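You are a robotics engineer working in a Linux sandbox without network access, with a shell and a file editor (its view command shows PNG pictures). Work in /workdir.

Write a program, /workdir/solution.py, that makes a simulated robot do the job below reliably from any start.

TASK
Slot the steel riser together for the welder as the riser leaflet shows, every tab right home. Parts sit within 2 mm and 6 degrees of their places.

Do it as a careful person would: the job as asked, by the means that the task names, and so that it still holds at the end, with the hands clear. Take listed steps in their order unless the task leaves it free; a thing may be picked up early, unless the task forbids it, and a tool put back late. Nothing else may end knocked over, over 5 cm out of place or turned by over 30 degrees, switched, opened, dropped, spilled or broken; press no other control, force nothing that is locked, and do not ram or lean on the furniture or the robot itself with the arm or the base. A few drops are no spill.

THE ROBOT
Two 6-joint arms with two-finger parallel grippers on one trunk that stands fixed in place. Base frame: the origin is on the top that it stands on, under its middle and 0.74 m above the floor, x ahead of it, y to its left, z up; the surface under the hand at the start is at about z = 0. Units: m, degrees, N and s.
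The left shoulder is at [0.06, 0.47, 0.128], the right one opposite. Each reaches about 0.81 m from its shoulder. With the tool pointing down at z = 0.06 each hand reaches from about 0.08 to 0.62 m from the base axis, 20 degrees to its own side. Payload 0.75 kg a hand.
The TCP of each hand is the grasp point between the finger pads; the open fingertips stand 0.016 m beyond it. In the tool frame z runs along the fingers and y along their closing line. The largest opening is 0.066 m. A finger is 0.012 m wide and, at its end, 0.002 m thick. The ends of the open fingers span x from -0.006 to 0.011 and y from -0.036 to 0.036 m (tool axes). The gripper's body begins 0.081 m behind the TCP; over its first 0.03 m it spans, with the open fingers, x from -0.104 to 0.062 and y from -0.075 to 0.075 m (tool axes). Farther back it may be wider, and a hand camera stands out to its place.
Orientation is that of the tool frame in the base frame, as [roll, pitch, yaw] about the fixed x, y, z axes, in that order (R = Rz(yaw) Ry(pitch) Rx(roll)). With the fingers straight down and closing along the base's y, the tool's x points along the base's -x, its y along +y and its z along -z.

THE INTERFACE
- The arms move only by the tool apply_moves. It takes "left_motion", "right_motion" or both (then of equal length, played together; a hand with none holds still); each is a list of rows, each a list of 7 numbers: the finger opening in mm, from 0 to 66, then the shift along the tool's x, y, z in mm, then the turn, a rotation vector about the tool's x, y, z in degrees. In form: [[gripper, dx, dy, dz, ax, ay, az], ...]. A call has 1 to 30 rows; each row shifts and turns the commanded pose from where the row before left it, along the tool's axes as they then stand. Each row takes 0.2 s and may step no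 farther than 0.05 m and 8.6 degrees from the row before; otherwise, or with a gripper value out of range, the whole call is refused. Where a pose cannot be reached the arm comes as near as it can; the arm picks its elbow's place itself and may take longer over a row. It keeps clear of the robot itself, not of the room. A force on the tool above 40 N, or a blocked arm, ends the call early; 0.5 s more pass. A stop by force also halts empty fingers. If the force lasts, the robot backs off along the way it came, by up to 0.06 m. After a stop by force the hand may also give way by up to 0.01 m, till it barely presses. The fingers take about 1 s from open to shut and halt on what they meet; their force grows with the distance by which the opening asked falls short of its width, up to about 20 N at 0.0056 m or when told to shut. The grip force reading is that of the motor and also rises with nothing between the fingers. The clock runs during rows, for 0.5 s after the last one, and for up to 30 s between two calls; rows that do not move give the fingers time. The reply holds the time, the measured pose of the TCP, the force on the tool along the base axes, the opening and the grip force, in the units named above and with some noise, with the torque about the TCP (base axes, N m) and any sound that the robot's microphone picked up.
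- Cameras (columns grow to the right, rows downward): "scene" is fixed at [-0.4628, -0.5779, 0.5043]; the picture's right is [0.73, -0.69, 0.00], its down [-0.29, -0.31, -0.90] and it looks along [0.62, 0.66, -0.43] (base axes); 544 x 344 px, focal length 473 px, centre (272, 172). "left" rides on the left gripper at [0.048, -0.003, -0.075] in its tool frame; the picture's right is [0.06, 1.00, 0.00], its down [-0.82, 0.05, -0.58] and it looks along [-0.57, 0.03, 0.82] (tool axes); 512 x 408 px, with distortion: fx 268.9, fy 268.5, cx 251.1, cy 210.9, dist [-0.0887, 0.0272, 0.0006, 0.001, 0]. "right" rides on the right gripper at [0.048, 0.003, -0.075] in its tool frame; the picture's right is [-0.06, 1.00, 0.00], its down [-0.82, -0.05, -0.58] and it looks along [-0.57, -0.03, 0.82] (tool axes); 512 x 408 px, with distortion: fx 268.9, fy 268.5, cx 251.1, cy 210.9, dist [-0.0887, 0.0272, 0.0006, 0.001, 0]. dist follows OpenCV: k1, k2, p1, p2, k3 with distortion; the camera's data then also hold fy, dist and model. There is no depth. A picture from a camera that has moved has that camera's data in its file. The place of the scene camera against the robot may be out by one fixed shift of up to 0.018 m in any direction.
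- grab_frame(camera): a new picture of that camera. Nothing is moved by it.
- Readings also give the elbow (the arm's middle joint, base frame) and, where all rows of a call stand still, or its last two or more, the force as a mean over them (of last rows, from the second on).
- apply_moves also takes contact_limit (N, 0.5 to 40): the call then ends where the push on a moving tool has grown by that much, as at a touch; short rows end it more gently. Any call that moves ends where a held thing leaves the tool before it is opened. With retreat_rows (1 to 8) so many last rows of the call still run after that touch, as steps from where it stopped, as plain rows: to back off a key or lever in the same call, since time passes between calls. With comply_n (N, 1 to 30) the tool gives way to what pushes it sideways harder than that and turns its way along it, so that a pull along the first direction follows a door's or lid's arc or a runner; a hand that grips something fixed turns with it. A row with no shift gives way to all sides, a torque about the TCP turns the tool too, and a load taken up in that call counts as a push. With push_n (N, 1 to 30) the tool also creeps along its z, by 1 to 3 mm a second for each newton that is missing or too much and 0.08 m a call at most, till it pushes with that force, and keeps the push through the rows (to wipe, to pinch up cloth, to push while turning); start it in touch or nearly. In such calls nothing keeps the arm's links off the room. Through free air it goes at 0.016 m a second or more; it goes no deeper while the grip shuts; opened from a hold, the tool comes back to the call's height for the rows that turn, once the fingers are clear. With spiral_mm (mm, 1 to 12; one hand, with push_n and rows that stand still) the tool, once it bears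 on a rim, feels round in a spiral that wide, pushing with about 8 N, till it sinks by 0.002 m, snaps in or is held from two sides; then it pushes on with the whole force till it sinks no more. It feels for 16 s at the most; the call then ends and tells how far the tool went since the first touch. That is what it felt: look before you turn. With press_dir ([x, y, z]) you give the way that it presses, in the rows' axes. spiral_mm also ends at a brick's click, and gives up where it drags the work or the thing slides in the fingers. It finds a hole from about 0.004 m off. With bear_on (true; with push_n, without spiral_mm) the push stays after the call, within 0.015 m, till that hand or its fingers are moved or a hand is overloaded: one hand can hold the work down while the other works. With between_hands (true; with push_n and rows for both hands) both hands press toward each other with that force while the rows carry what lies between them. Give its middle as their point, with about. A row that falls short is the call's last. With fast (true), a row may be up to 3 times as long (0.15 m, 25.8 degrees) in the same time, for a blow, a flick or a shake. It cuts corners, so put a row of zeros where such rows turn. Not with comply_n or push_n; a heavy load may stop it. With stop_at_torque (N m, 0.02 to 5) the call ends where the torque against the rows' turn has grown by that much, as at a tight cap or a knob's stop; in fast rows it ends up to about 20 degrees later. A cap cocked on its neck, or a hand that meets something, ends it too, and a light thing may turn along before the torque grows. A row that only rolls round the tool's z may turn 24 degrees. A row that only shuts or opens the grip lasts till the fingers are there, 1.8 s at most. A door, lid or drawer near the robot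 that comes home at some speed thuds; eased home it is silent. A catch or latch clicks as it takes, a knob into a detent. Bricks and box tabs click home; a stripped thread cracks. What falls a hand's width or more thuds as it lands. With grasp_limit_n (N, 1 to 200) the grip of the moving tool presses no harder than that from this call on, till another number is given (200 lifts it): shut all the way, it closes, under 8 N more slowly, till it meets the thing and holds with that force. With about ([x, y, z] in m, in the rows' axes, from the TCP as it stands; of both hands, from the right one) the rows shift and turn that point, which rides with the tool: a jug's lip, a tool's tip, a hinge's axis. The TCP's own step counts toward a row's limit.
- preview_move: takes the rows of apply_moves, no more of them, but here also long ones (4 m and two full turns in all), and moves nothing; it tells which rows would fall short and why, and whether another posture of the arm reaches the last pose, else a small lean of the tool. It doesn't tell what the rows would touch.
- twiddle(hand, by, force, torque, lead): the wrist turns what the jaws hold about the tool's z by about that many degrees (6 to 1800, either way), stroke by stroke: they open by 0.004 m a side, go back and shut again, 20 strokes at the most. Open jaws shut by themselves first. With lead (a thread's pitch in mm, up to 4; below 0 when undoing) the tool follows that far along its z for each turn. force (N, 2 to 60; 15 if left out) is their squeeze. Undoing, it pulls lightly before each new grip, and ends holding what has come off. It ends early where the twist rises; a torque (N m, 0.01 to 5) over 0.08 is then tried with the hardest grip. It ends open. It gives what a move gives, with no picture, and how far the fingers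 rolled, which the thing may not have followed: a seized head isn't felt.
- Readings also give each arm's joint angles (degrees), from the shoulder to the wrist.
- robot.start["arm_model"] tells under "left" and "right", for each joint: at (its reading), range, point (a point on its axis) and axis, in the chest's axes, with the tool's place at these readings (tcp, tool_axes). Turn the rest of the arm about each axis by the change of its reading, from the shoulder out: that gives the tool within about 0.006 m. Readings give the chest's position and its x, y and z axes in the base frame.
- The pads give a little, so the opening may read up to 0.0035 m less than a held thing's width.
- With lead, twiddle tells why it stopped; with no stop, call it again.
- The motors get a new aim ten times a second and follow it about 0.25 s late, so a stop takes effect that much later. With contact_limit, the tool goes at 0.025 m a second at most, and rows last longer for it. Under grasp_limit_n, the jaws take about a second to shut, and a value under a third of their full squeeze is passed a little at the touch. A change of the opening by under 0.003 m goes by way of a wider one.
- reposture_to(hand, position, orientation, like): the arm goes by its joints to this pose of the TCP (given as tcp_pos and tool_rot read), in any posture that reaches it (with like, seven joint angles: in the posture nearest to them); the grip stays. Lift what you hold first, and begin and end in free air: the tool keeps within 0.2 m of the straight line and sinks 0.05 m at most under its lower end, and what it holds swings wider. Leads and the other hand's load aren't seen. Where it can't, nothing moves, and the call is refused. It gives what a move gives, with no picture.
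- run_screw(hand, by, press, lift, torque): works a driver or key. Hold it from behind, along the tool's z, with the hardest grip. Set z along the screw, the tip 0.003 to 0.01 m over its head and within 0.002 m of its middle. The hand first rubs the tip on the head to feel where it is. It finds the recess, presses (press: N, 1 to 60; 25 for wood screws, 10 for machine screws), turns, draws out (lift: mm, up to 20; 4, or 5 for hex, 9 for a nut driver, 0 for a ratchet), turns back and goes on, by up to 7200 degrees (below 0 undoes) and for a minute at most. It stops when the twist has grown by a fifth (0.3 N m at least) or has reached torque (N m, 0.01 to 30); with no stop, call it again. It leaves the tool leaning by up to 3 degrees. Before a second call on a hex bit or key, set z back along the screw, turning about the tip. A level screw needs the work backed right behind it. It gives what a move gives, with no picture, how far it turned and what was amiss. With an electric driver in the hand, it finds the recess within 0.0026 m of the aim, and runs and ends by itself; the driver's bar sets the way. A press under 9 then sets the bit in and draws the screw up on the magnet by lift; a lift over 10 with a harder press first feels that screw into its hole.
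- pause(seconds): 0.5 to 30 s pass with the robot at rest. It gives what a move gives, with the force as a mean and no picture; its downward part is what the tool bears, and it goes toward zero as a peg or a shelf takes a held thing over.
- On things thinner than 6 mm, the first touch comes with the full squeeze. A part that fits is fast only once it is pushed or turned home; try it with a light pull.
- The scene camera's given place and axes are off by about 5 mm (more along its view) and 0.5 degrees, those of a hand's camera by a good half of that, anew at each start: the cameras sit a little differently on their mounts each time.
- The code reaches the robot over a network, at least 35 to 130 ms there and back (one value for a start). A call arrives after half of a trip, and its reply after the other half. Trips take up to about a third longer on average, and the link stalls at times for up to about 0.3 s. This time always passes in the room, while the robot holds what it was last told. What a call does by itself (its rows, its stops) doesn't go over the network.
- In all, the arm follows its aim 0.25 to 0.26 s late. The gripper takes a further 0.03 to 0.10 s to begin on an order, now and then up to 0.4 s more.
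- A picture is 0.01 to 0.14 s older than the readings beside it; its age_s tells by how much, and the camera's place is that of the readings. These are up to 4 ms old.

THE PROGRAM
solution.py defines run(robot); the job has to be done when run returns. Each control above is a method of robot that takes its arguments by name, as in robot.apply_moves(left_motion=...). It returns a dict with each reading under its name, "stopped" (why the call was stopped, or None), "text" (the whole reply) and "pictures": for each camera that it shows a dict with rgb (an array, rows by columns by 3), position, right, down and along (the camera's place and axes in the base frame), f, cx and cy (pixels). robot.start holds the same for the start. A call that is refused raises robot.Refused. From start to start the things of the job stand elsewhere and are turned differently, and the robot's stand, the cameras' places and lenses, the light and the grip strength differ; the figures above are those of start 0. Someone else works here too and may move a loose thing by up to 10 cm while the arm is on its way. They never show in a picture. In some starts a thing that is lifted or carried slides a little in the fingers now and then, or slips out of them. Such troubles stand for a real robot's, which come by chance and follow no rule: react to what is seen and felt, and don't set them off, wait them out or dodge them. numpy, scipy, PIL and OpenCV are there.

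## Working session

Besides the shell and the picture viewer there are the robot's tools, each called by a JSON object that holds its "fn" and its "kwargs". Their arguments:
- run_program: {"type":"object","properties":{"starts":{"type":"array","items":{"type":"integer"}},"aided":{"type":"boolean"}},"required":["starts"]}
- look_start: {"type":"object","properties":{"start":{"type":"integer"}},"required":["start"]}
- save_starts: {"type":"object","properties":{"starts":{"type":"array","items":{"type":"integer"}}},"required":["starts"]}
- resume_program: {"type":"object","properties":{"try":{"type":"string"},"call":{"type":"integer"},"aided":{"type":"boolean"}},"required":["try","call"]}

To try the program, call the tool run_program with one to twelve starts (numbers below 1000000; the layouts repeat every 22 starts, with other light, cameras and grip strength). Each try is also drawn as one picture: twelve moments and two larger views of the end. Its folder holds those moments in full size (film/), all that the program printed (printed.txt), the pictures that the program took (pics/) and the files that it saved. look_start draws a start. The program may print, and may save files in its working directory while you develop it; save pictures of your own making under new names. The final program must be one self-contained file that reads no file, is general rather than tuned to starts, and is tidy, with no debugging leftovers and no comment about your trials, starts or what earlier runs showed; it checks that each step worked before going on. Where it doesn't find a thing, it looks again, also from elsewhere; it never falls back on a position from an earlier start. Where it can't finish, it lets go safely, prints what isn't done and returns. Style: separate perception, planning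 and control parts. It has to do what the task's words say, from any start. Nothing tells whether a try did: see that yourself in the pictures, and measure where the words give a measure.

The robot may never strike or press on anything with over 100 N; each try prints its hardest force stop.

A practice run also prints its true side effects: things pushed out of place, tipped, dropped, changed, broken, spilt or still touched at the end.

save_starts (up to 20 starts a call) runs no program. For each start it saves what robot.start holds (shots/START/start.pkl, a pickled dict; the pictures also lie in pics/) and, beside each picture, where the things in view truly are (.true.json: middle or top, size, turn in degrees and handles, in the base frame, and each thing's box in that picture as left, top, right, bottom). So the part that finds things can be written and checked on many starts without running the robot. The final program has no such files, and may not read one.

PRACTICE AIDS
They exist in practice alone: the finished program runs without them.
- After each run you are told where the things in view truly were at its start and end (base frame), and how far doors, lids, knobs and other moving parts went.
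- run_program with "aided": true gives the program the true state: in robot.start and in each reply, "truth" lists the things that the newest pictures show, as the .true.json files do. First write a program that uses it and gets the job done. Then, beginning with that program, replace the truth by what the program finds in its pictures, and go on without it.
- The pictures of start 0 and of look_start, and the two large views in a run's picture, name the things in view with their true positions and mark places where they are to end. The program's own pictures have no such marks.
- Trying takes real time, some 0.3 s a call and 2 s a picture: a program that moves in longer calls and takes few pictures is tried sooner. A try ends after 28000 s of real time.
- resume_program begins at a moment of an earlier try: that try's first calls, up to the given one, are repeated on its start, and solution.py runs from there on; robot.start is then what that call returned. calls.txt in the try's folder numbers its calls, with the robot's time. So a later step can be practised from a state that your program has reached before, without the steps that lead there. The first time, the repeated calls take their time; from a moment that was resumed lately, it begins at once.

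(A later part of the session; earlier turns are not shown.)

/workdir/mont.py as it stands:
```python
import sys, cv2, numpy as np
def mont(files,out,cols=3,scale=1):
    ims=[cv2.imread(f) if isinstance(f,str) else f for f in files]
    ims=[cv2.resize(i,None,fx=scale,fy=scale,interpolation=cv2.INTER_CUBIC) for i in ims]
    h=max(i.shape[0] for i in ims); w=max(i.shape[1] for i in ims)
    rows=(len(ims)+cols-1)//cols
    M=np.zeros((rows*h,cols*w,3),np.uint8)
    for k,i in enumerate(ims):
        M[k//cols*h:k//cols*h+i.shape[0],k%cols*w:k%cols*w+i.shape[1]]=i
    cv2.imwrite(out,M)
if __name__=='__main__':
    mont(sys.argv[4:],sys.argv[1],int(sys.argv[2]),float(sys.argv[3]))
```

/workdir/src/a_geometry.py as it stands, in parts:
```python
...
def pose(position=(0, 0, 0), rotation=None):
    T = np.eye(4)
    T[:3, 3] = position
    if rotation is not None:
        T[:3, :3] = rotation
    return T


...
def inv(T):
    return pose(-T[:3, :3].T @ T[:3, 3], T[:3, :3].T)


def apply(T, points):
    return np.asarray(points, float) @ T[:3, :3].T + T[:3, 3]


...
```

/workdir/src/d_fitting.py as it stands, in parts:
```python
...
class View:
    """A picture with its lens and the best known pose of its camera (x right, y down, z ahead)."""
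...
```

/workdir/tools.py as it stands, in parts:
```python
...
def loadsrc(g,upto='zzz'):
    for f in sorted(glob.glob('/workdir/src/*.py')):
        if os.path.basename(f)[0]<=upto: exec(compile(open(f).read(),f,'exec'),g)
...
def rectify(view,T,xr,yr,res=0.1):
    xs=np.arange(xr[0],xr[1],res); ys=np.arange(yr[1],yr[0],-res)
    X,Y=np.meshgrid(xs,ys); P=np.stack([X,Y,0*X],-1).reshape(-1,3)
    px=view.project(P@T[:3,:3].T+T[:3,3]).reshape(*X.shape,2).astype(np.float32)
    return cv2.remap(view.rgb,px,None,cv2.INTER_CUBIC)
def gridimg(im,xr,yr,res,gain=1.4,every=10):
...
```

```bash
cd /workdir; python3 - <<'E'
from tools import *
D=pickle.load(open(sorted(glob.glob('runs/*'))[-1]+'/hist.pkl','rb'))
C=np.array([x[1] for x in D]);Q=np.array([x[2] for x in D])
E=(Q-C).reshape(3,4,6,6)
for m in range(3):
    print('mode',m)
    for r in range(4): print('  '.join(str(E[m,r,:,j]) for j in (0,3,4,5)))
print([x[3] for x in D[::6]])
E
```

```text
mode 0
[-0.2  -0.11 -0.12  0.24  0.25  0.16]  [-0.59 -0.64 -0.6  -0.9  -0.81 -0.59]  [ 0.44  0.29  0.3   0.11  0.11 -0.14]  [0.29 0.29 0.48 0.42 0.39 0.23]
[-0.13 -0.08 -0.08  0.17  0.26  0.15]  [-0.39 -0.5  -0.46 -0.83 -0.77 -0.5 ]  [ 0.3   0.34  0.24  0.03 -0.18 -0.25]  [-0.04  0.44  0.34  0.13  0.18  0.11]
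[-0.02 -0.03 -0.02  0.3   0.22  0.12]  [-0.41 -0.51 -0.5  -0.86 -0.6  -0.45]  [ 0.39  0.38  0.24  0.11 -0.07 -0.06]  [0.01 0.42 0.32 0.75 0.49 0.34]
[-0.04 -0.05 -0.04  0.27  0.24  0.12]  [-0.39 -0.53 -0.52 -0.88 -0.82 -0.52]  [ 0.45  0.41  0.3   0.08 -0.06  0.15]  [-0.05  0.41  0.31  0.64  0.58  0.39]
mode 1
[-0.14 -0.13  0.06  0.16  0.12 -0.01]  [-0.35 -0.35 -0.67 -0.63 -0.54 -0.54]  [0.26 0.24 0.27 0.15 0.06 0.09]  [-0.26 -0.15  0.24  0.25  0.18  0.08]
[-0.11 -0.06 -0.06  0.27  0.13  0.01]  [-0.35 -0.48 -0.44 -0.73 -0.55 -0.53]  [ 0.28  0.29  0.37 -0.15  0.04  0.18]  [ 0.    0.4   0.35  0.17 -0.11  0.39]
[-0.06 -0.01  0.01  0.24  0.27  0.16]  [-0.46 -0.55 -0.53 -0.9  -0.82 -0.61]  [0.46 0.49 0.2  0.42 0.36 0.03]  [-0.01  0.34  0.29  0.58  0.6   0.37]
[-0.01  0.02  0.02  0.32  0.33  0.15]  [-0.42 -0.54 -0.46 -0.8  -0.77 -0.55]  [ 0.28  0.33  0.13  0.32  0.23 -0.16]  [-0.15  0.29  0.28  0.66  0.67  0.42]
mode 2
[-0.02 -0.02  0.03  0.18  0.15  0.03]  [-0.41 -0.51 -0.57 -0.68 -0.63 -0.53]  [0.32 0.29 0.19 0.25 0.34 0.13]  [ 0.   -0.18 -0.1  -0.23 -0.04 -0.1 ]
[0.02 0.08 0.08 0.14 0.29 0.14]  [-0.58 -0.54 -0.49 -0.68 -0.63 -0.35]  [ 0.52  0.36  0.37  0.13  0.31 -0.17]  [ 0.2  -0.17 -0.28  0.04 -0.12 -0.17]
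[-0.05 -0.06 -0.05  0.25  0.21  0.09]  [-0.62 -0.49 -0.4  -0.83 -0.67 -0.43]  [0.28 0.27 0.31 0.33 0.15 0.06]  [ 0.03 -0.4  -0.52 -0.18 -0.06 -0.14]
[-0.14 -0.16 -0.12  0.19  0.19  0.05]  [-0.46 -0.38 -0.38 -0.7  -0.66 -0.52]  [ 0.37  0.39  0.39  0.42  0.17 -0.  ]  [-0.1  -0.47 -0.3   0.18 -0.21  0.01]
[4.0, 8.9, 13.7, 18.6, 24.0, 32.5, 40.9, 49.4, 57.4, 63.6, 69.6, 75.9]
```

```bash
cd /workdir; cat > showlog.py <<'E'
from tools import *
L=pickle.load(open(sys.argv[1]+'/log.pkl','rb'))
tag=sys.argv[2]
rot=len(sys.argv)>6
ims=[l['pic']['rgb'][...,::-1].copy() for l in L if l['tag'].startswith(tag)]
ims=[(255*(i/255.)**0.7).astype(np.uint8) for i in ims]
if rot: ims=[cv2.rotate(i,cv2.ROTATE_180) for i in ims]
mont(ims,sys.argv[3],int(sys.argv[4]) if len(sys.argv)>4 else 3,float(sys.argv[5]) if len(sys.argv)>5 else 1)
print([(l['tag'],round(l['widths'][l['side']],1)) for l in L if l['tag'].startswith(tag)])
E
python3 showlog.py runs/007_start0 fing v/a.png 3 1; python3 - <<'E'
from tools import *
L=pickle.load(open('runs/007_start0/log.pkl','rb'))
print([l['tag'] for l in L]); print(L[-1]['seat'])
E
```

```text
[('fing', 66.1), ('fing', 50.2), ('fing', 33.8), ('fing', 17.9), ('fing', 6.1), ('fing', 0.0)]
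['cal', 'cal', 'cal', 'cal', 'cal', 'cal', 'cal', 'cal', 'cal', 'cal', 'fing', 'fing', 'fing', 'fing', 'fing', 'fing', 'other', 'other', 'other', 'other', 'other']
[[ -0.06  -0.81  -0.58  48.58]
 [  1.    -0.05  -0.03   6.32]
 [ -0.    -0.58   0.81 -77.47]
 [  0.     0.     0.     1.  ]]
```

View /workdir/v/a.png

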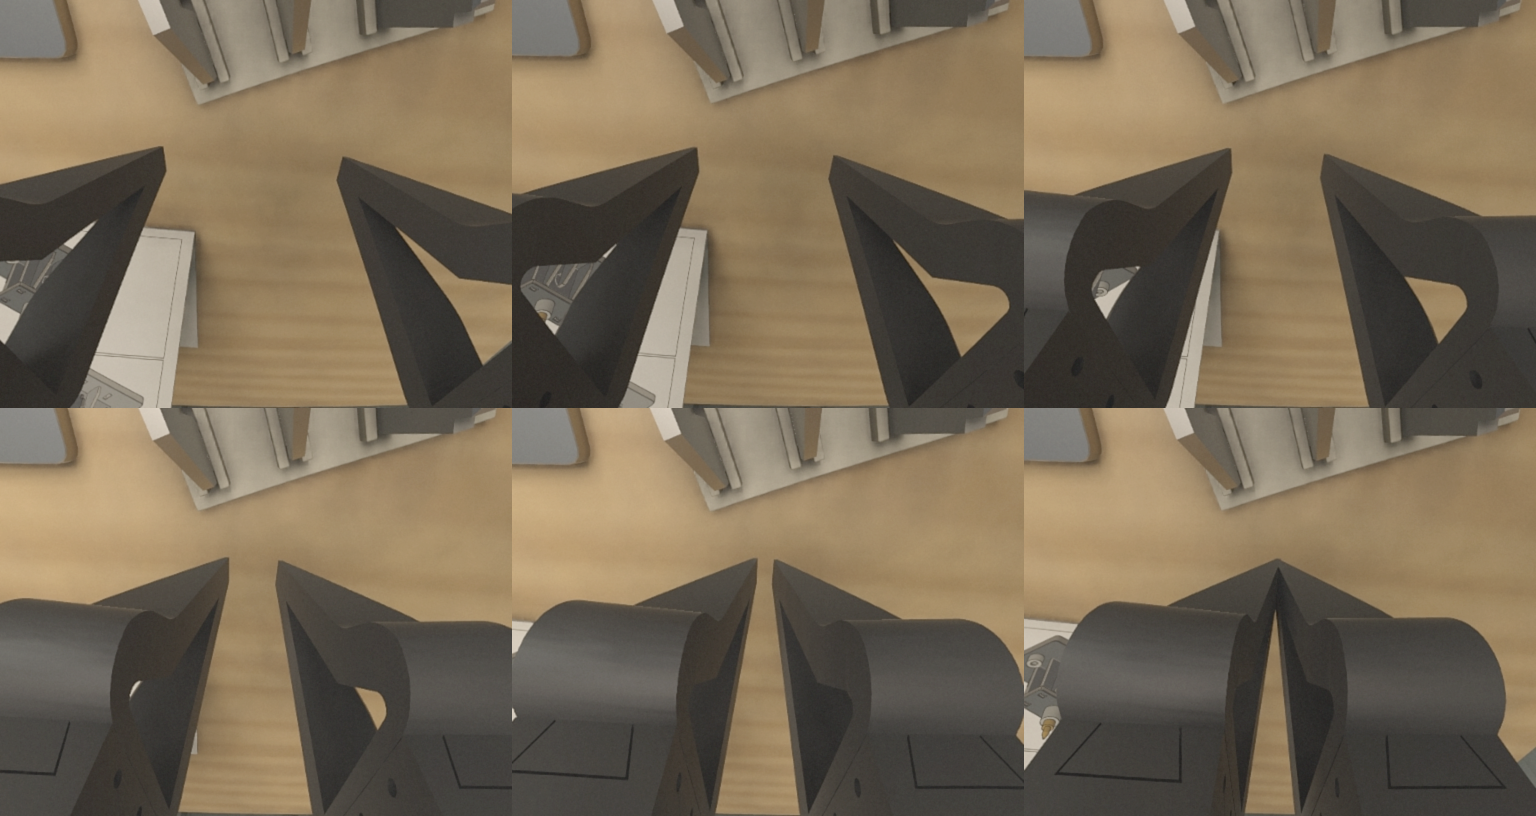

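```bash
cd /workdir; cat > m9.py <<'E'
from tools import *
loadsrc(globals(),'e')
L=pickle.load(open('runs/007_start0/log.pkl','rb'))
ims=[]
for l in [l for l in L if l['tag']=='other']:
    v=View(l['pic']); v.pose=l['pose']; T=l['tools']['left']
    print(l['widths'],np.round(apply(inv(T),v.eye)))
    e=apply(inv(T),v.eye)
    if abs(e[0])>2*abs(e[1]): F=T@pose((0,0,0),np.array([[0,0,1],[1,0,0],[0,-1,0]]))
    elif abs(e[1])>2*abs(e[0]): F=T@pose((0,np.sign(e[1])*l['widths']['left']/2,0),np.array([[1,0,0],[0,0,1],[0,-1,0]]))
    else: continue
    im=rectify(v,F,(-70,70),(-30,110),0.25); im=255*(np.clip(im,0,255)/255)**0.6
    ims.append(gridimg(im,(-70,70),(-30,110),0.25,1))
mont(ims,'v/a.png',3,1)
E
python3 m9.py
```

```text
{'left': 66.10000000000001, 'right': 66.10000000000001} [   7. -179. -109.]
{'left': 30.0, 'right': 66.10000000000001} [-119. -130. -109.]
{'left': 30.0, 'right': 63.8} [-170. -104. -114.]
{'left': 30.0, 'right': 66.10000000000001} [-206.  -54. -111.]
{'left': 30.0, 'right': 65.0} [ -61.  169. -109.]
```

View /workdir/v/a.png

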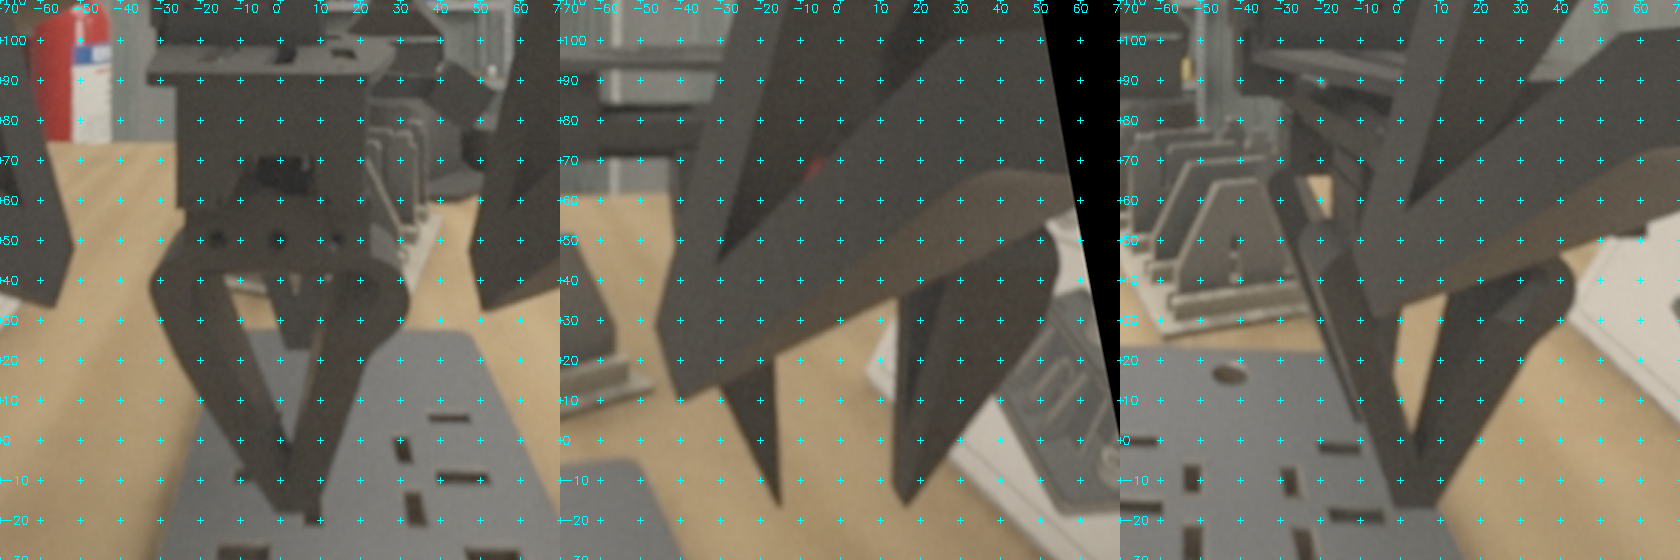

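```bash
cd /workdir; ls; wc -l src/*.py *.py; cat src/a_geometry.py src/b_solids.py src/c_parts.py
```

```text
cal.pkl
ex3.py
ex4.py
ex_lib.py
exlib2.py
kin.py
m1.py
m2.py
m3.py
m4.py
m5.py
m6.py
m7.py
m8.py
m9.py
mont.py
pics
runs
shots
showlog.py
solution.py
src
start0
tools.py
v
   96 src/a_geometry.py
  183 src/b_solids.py
   12 src/c_parts.py
  269 src/d_fitting.py
  117 src/e_kinematics.py
  125 src/h_control.py
   22 ex3.py
   15 ex4.py
   47 ex_lib.py
   48 exlib2.py
   33 kin.py
   17 m1.py
   22 m2.py
   27 m3.py
   18 m4.py
   14 m5.py
   13 m6.py
   13 m7.py
   24 m8.py
   14 m9.py
   12 mont.py
    9 showlog.py
  865 solution.py
   41 tools.py
 2056 total
import itertools

import cv2
import numpy as np
from scipy.optimize import least_squares
from scipy.spatial import ConvexHull
from scipy.spatial.transform import Rotation

# ======================================================================================
# Geometry. Lengths are in mm, poses are 4 x 4 matrices, twists are (mm, radians).
# ======================================================================================

DEG = np.pi / 180
UP = np.array([0.0, 0.0, 1.0])


def pose(position=(0, 0, 0), rotation=None):
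    T = np.eye(4)
    T[:3, 3] = position
    if rotation is not None:
        T[:3, :3] = rotation
    return T


def shift(x=0.0, y=0.0, z=0.0):
    return pose((x, y, z))


def rotation_of(vector):
    return cv2.Rodrigues(np.asarray(vector, float))[0]


def vector_of(rotation):
    return Rotation.from_matrix(rotation[:3, :3]).as_rotvec()


def turn(axis, degrees):
    return pose(rotation=rotation_of(np.eye(3)["xyz".index(axis)] * degrees * DEG))


def inv(T):
    return pose(-T[:3, :3].T @ T[:3, 3], T[:3, :3].T)


def apply(T, points):
    return np.asarray(points, float) @ T[:3, :3].T + T[:3, 3]


def from_twist(twist):
    return pose(twist[:3], rotation_of(twist[3:]))


def to_twist(T):
    return np.concatenate([T[:3, 3], vector_of(T)])


def adjoint(T):
    R, (x, y, z) = T[:3, :3], T[:3, 3]
    A = np.zeros((6, 6))
    A[:3, :3] = A[3:, 3:] = R
    A[:3, 3:] = np.array([[0, -z, y], [z, 0, -x], [-y, x, 0]]) @ R
    return A


def spread(mm, degrees):
    """Standard deviations of a twist; each argument is one number or three."""
    return np.concatenate([np.broadcast_to(mm, 3), np.broadcast_to(degrees, 3) * DEG]).astype(float)


def unit(v):
    return v / np.maximum(np.linalg.norm(v, axis=-1, keepdims=True), 1e-12)


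def wrap(degrees, period=360.0):
    return (degrees + period / 2) % period - period / 2


def heading(T):
    return np.degrees(np.arctan2(T[1, 0], T[0, 0]))


def lean(T):
    """Angle in degrees between a pose's z axis and the vertical."""
    return np.degrees(np.arccos(np.clip(T[2, 2], -1, 1)))


def gap(A, B):
    """Distance (mm) and angle (degrees) between two poses."""
    twist = to_twist(inv(A) @ B)
    return np.linalg.norm(twist[:3]), np.linalg.norm(twist[3:]) / DEG


def blend(A, B, share):
    return pose(A[:3, 3] + share * (B[:3, 3] - A[:3, 3]), A[:3, :3] @ rotation_of(share * vector_of(inv(A) @ B)))


# ======================================================================================
# Solids: they give their edges as seen from an eye, and tell which sight lines they block.
# ======================================================================================

CELL = 0.25


class Solid:
    """A solid given by a bounding box and an inside test, both in its own frame."""

    def __init__(self, low, high, frame):
        self.low, self.high = np.array(low, float), np.array(high, float)
        self.frame = np.eye(4) if frame is None else frame

    def blocks(self, points, eye):
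        """Which of the points does the solid hide from the eye?"""
        back = inv(self.frame)
        points, eye = apply(back, points), apply(back, eye)
        reach = np.linalg.norm(eye - points, axis=1)
        way = (eye - points) / reach[:, None]
        way[np.abs(way) < 1e-9] = 1e-9
        a, b = (self.low - points) / way, (self.high - points) / way
        first = np.maximum(np.minimum(a, b).max(1), 0.6)
        last = np.minimum(np.maximum(a, b).min(1), reach)
        hidden = np.zeros(len(points), bool)
        k = np.flatnonzero(last > first)
        if len(k):
            t = first[k, None] + (last - first)[k, None] * np.linspace(0.01, 0.99, 20)
            hidden[k] = self.inside(points[k, None] + t[..., None] * way[k, None]).any(1)
        return hidden

    def paint(self, loops):
        """Raster of a section (first loop solid, the others holes), a little undersize."""
        self.corner = loops[0].min(0) - 1
        size = np.ceil((loops[0].max(0) + 1 - self.corner) / CELL).astype(int)
        section = np.zeros(size[::-1], np.uint8)
        for i, loop in enumerate(loops):
            cv2.fillPoly(section, [np.round((loop - self.corner) / CELL * 16).astype(np.int32)], int(i == 0), shift=4)
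        self.section = cv2.erode(section, np.ones((3, 3), np.uint8)).astype(bool)

    def in_section(self, u, v):
        i = np.clip(np.round((v - self.corner[1]) / CELL).astype(int), 0, self.section.shape[0] - 1)
        j = np.clip(np.round((u - self.corner[0]) / CELL).astype(int), 0, self.section.shape[1] - 1)
        return self.section[i, j]

    def edges(self, eye):
        """Points on the edges that face the eye, their directions, and whether they are contours."""
        local = apply(inv(self.frame), eye)
        points, along, one, other = self.creases(local)
        sight = unit(local - points)
        a, b = (sight * one).sum(1), (sight * other).sum(1)
        keep = np.maximum(a, b) > 0.02
        contour = np.minimum(a, b) < 0.02
        return apply(self.frame, points[keep]), along[keep] @ self.frame[:3, :3].T, contour[keep]


def along_line(a, b, step, margin=0.8):
    length = np.linalg.norm(b - a)
    if length < 2 * margin + 0.2:
        return ((a + b) / 2)[None]
    count = max(1, int(round((length - 2 * margin) / step)))
    return a + (margin + (np.arange(count) + 0.5) / count * (length - 2 * margin))[:, None] * (b - a) / length


class Prism(Solid):
    """An outline in x and y, with holes, drawn out from z0 to z1."""

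    def __init__(self, outline, z0, z1, holes=(), frame=None, step=2.0, outline_step=None):
        loops = [np.array(loop, float) for loop in (outline, *holes)]
        super().__init__([*loops[0].min(0), z0 + 0.15], [*loops[0].max(0), z1 - 0.15], frame)
        self.paint(loops)
        rows = []
        for i, loop in enumerate(loops):
            area = np.sum(loop[:, 0] * np.roll(loop[:, 1], -1) - loop[:, 1] * np.roll(loop[:, 0], -1))
            loop = loop if (area > 0) == (i == 0) else loop[::-1]
            ways = np.pad(unit(np.roll(loop, -1, 0) - loop), ((0, 0), (0, 1)))
            outward = np.cross(ways, UP)
            pitch = outline_step if i == 0 and outline_step else step
            for k, (a, b) in enumerate(zip(loop, np.roll(loop, -1, 0))):
                for z, face in ((z0, -UP), (z1, UP)):
                    rows += [(p, ways[k], outward[k], face) for p in along_line(np.append(a, z), np.append(b, z), pitch)]
                if np.cross(ways[k - 1], ways[k])[2] > 0.4:
                    rows += [(p, UP, outward[k - 1], outward[k]) for p in along_line(np.append(a, z0), np.append(a, z1), step)]
        self.rows = [np.array(column) for column in zip(*rows)]

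    def inside(self, p):
        return self.in_section(p[..., 0], p[..., 1])

    def creases(self, eye):
        return self.rows


class Turned(Solid):
    """A profile of (radius, z), running anticlockwise, turned about the z axis."""

    def __init__(self, profile, frame=None, step=1.5):
        self.profile = profile = np.array(profile, float)
        radius = profile[:, 0].max()
        super().__init__([-radius, -radius, profile[:, 1].min()], [radius, radius, profile[:, 1].max()], frame)
        self.paint([np.where(profile == [0, np.inf], -1.0, profile)])
        self.step = step
        ways = unit(np.roll(profile, -1, 0) - profile)
        self.outward = np.stack([ways[:, 1], -ways[:, 0]], 1)
        rows = []
        for k, (r, z) in enumerate(profile):
            if r > 0.5 and ways[k - 1, 0] * ways[k, 1] - ways[k - 1, 1] * ways[k, 0] > 0.25:
                for angle in np.linspace(0, 2 * np.pi, int(2 * np.pi * r / step), endpoint=False):
                    out = np.array([np.cos(angle), np.sin(angle), 0])
                    faces = [n[0] * out + n[1] * UP for n in (self.outward[k - 1], self.outward[k])]
                    rows.append((r * out + z * UP, np.cross(UP, out), *faces))
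        self.rows = [np.array(column) for column in zip(*rows)]

    def inside(self, p):
        return self.in_section(np.hypot(p[..., 0], p[..., 1]), p[..., 2])

    def creases(self, eye):
        rows = []
        bearing, distance = np.arctan2(eye[1], eye[0]), max(np.hypot(eye[0], eye[1]), 1e-6)
        for a, b, (nr, nz) in zip(self.profile, np.roll(self.profile, -1, 0), self.outward):
            cosine = (a[0] * nr + (a[1] - eye[2]) * nz) / (distance * nr) if nr > 0.3 else 2
            for angle in bearing + np.array([-1, 1]) * np.arccos(cosine) if abs(cosine) < 1 else ():
                out = np.array([np.cos(angle), np.sin(angle), 0])
                start, end = a[0] * out + a[1] * UP, b[0] * out + b[1] * UP
                rows += [(p, unit(end - start), unit(eye - p), unit(p - eye)) for p in along_line(start, end, self.step)]
        if not rows:
            return self.rows
        return [np.concatenate([fixed, np.array(new)]) for fixed, new in zip(self.rows, zip(*rows))]


class Hull:
    """A convex body that only hides things."""

    def __init__(self, corners):
        self.corners = np.array(corners, float)
        self.planes = np.unique(ConvexHull(self.corners).equations.round(6), axis=0)

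    def blocks(self, points, eye, margin=0.0):
        height = points @ self.planes[:, :3].T + self.planes[:, 3] - margin
        slope = (eye - points) @ self.planes[:, :3].T
        slope[np.abs(slope) < 1e-9] = 1e-9
        t = -height / slope
        first = np.maximum(np.where(slope < 0, t, -np.inf).max(1), 0)
        last = np.minimum(np.where(slope > 0, t, np.inf).min(1), 1)
        return last > first


class Shape:
    """A rigid thing made of solids."""

    def __init__(self, *solids):
        self.solids = solids

    def edges(self, eye):
        return [np.concatenate(column) for column in zip(*(solid.edges(eye) for solid in self.solids))]

    def blocks(self, points, eye):
        return np.any([solid.blocks(points, eye) for solid in self.solids], axis=0)


def rectangle(x, y, width, height):
    return [(x + i * width / 2, y + j * height / 2) for i, j in ((-1, -1), (1, -1), (1, 1), (-1, 1))]


def circle(x, y, diameter, count=24):
    angles = np.linspace(0, 2 * np.pi, count, endpoint=False)
    return np.stack([np.cos(angles), np.sin(angles)], 1) * diameter / 2 / np.cos(np.pi / count) + (x, y)


def rounded(width, height, radius):
    angles = [(q, (q + share) * np.pi / 2) for q in range(4) for share in np.linspace(0, 1, 5)]
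    centres = np.array([(1, 1), (-1, 1), (-1, -1), (1, -1)]) * (width / 2 - radius, height / 2 - radius)
    return [centres[q] + radius * np.array([np.cos(a), np.sin(a)]) for q, a in angles]


def mirrored(half):
    """A whole outline from its half on the side of positive x."""
    return list(half) + [(-x, y) for x, y in half[::-1] if x > 0]


def block(x, y, width, depth, z0, z1, holes=(), step=3.0):
    return Prism(rectangle(x, y, width, depth), z0, z1, holes, step=step)


# ======================================================================================
# The kit, as drawn on the leaflet and measured on the parts.
# ======================================================================================

OPEN = 66.0

SOLE = Shape(Prism(rounded(190, 128, 8), -12, 0, outline_step=4, holes=[
    *(rectangle(x, y, 15.3, 7.3) for x in (-13, 13) for y in (-17, 17)),
    *(rectangle(0, y, 7.3, 19.3) for y in (-36, 36)),
    *(rectangle(x, y, 7.3, 17.3) for x in (-30, 30) for y in (-38, 38)),
    *(circle(x, 0, 17.2) for x in (-74, 74))]))
```

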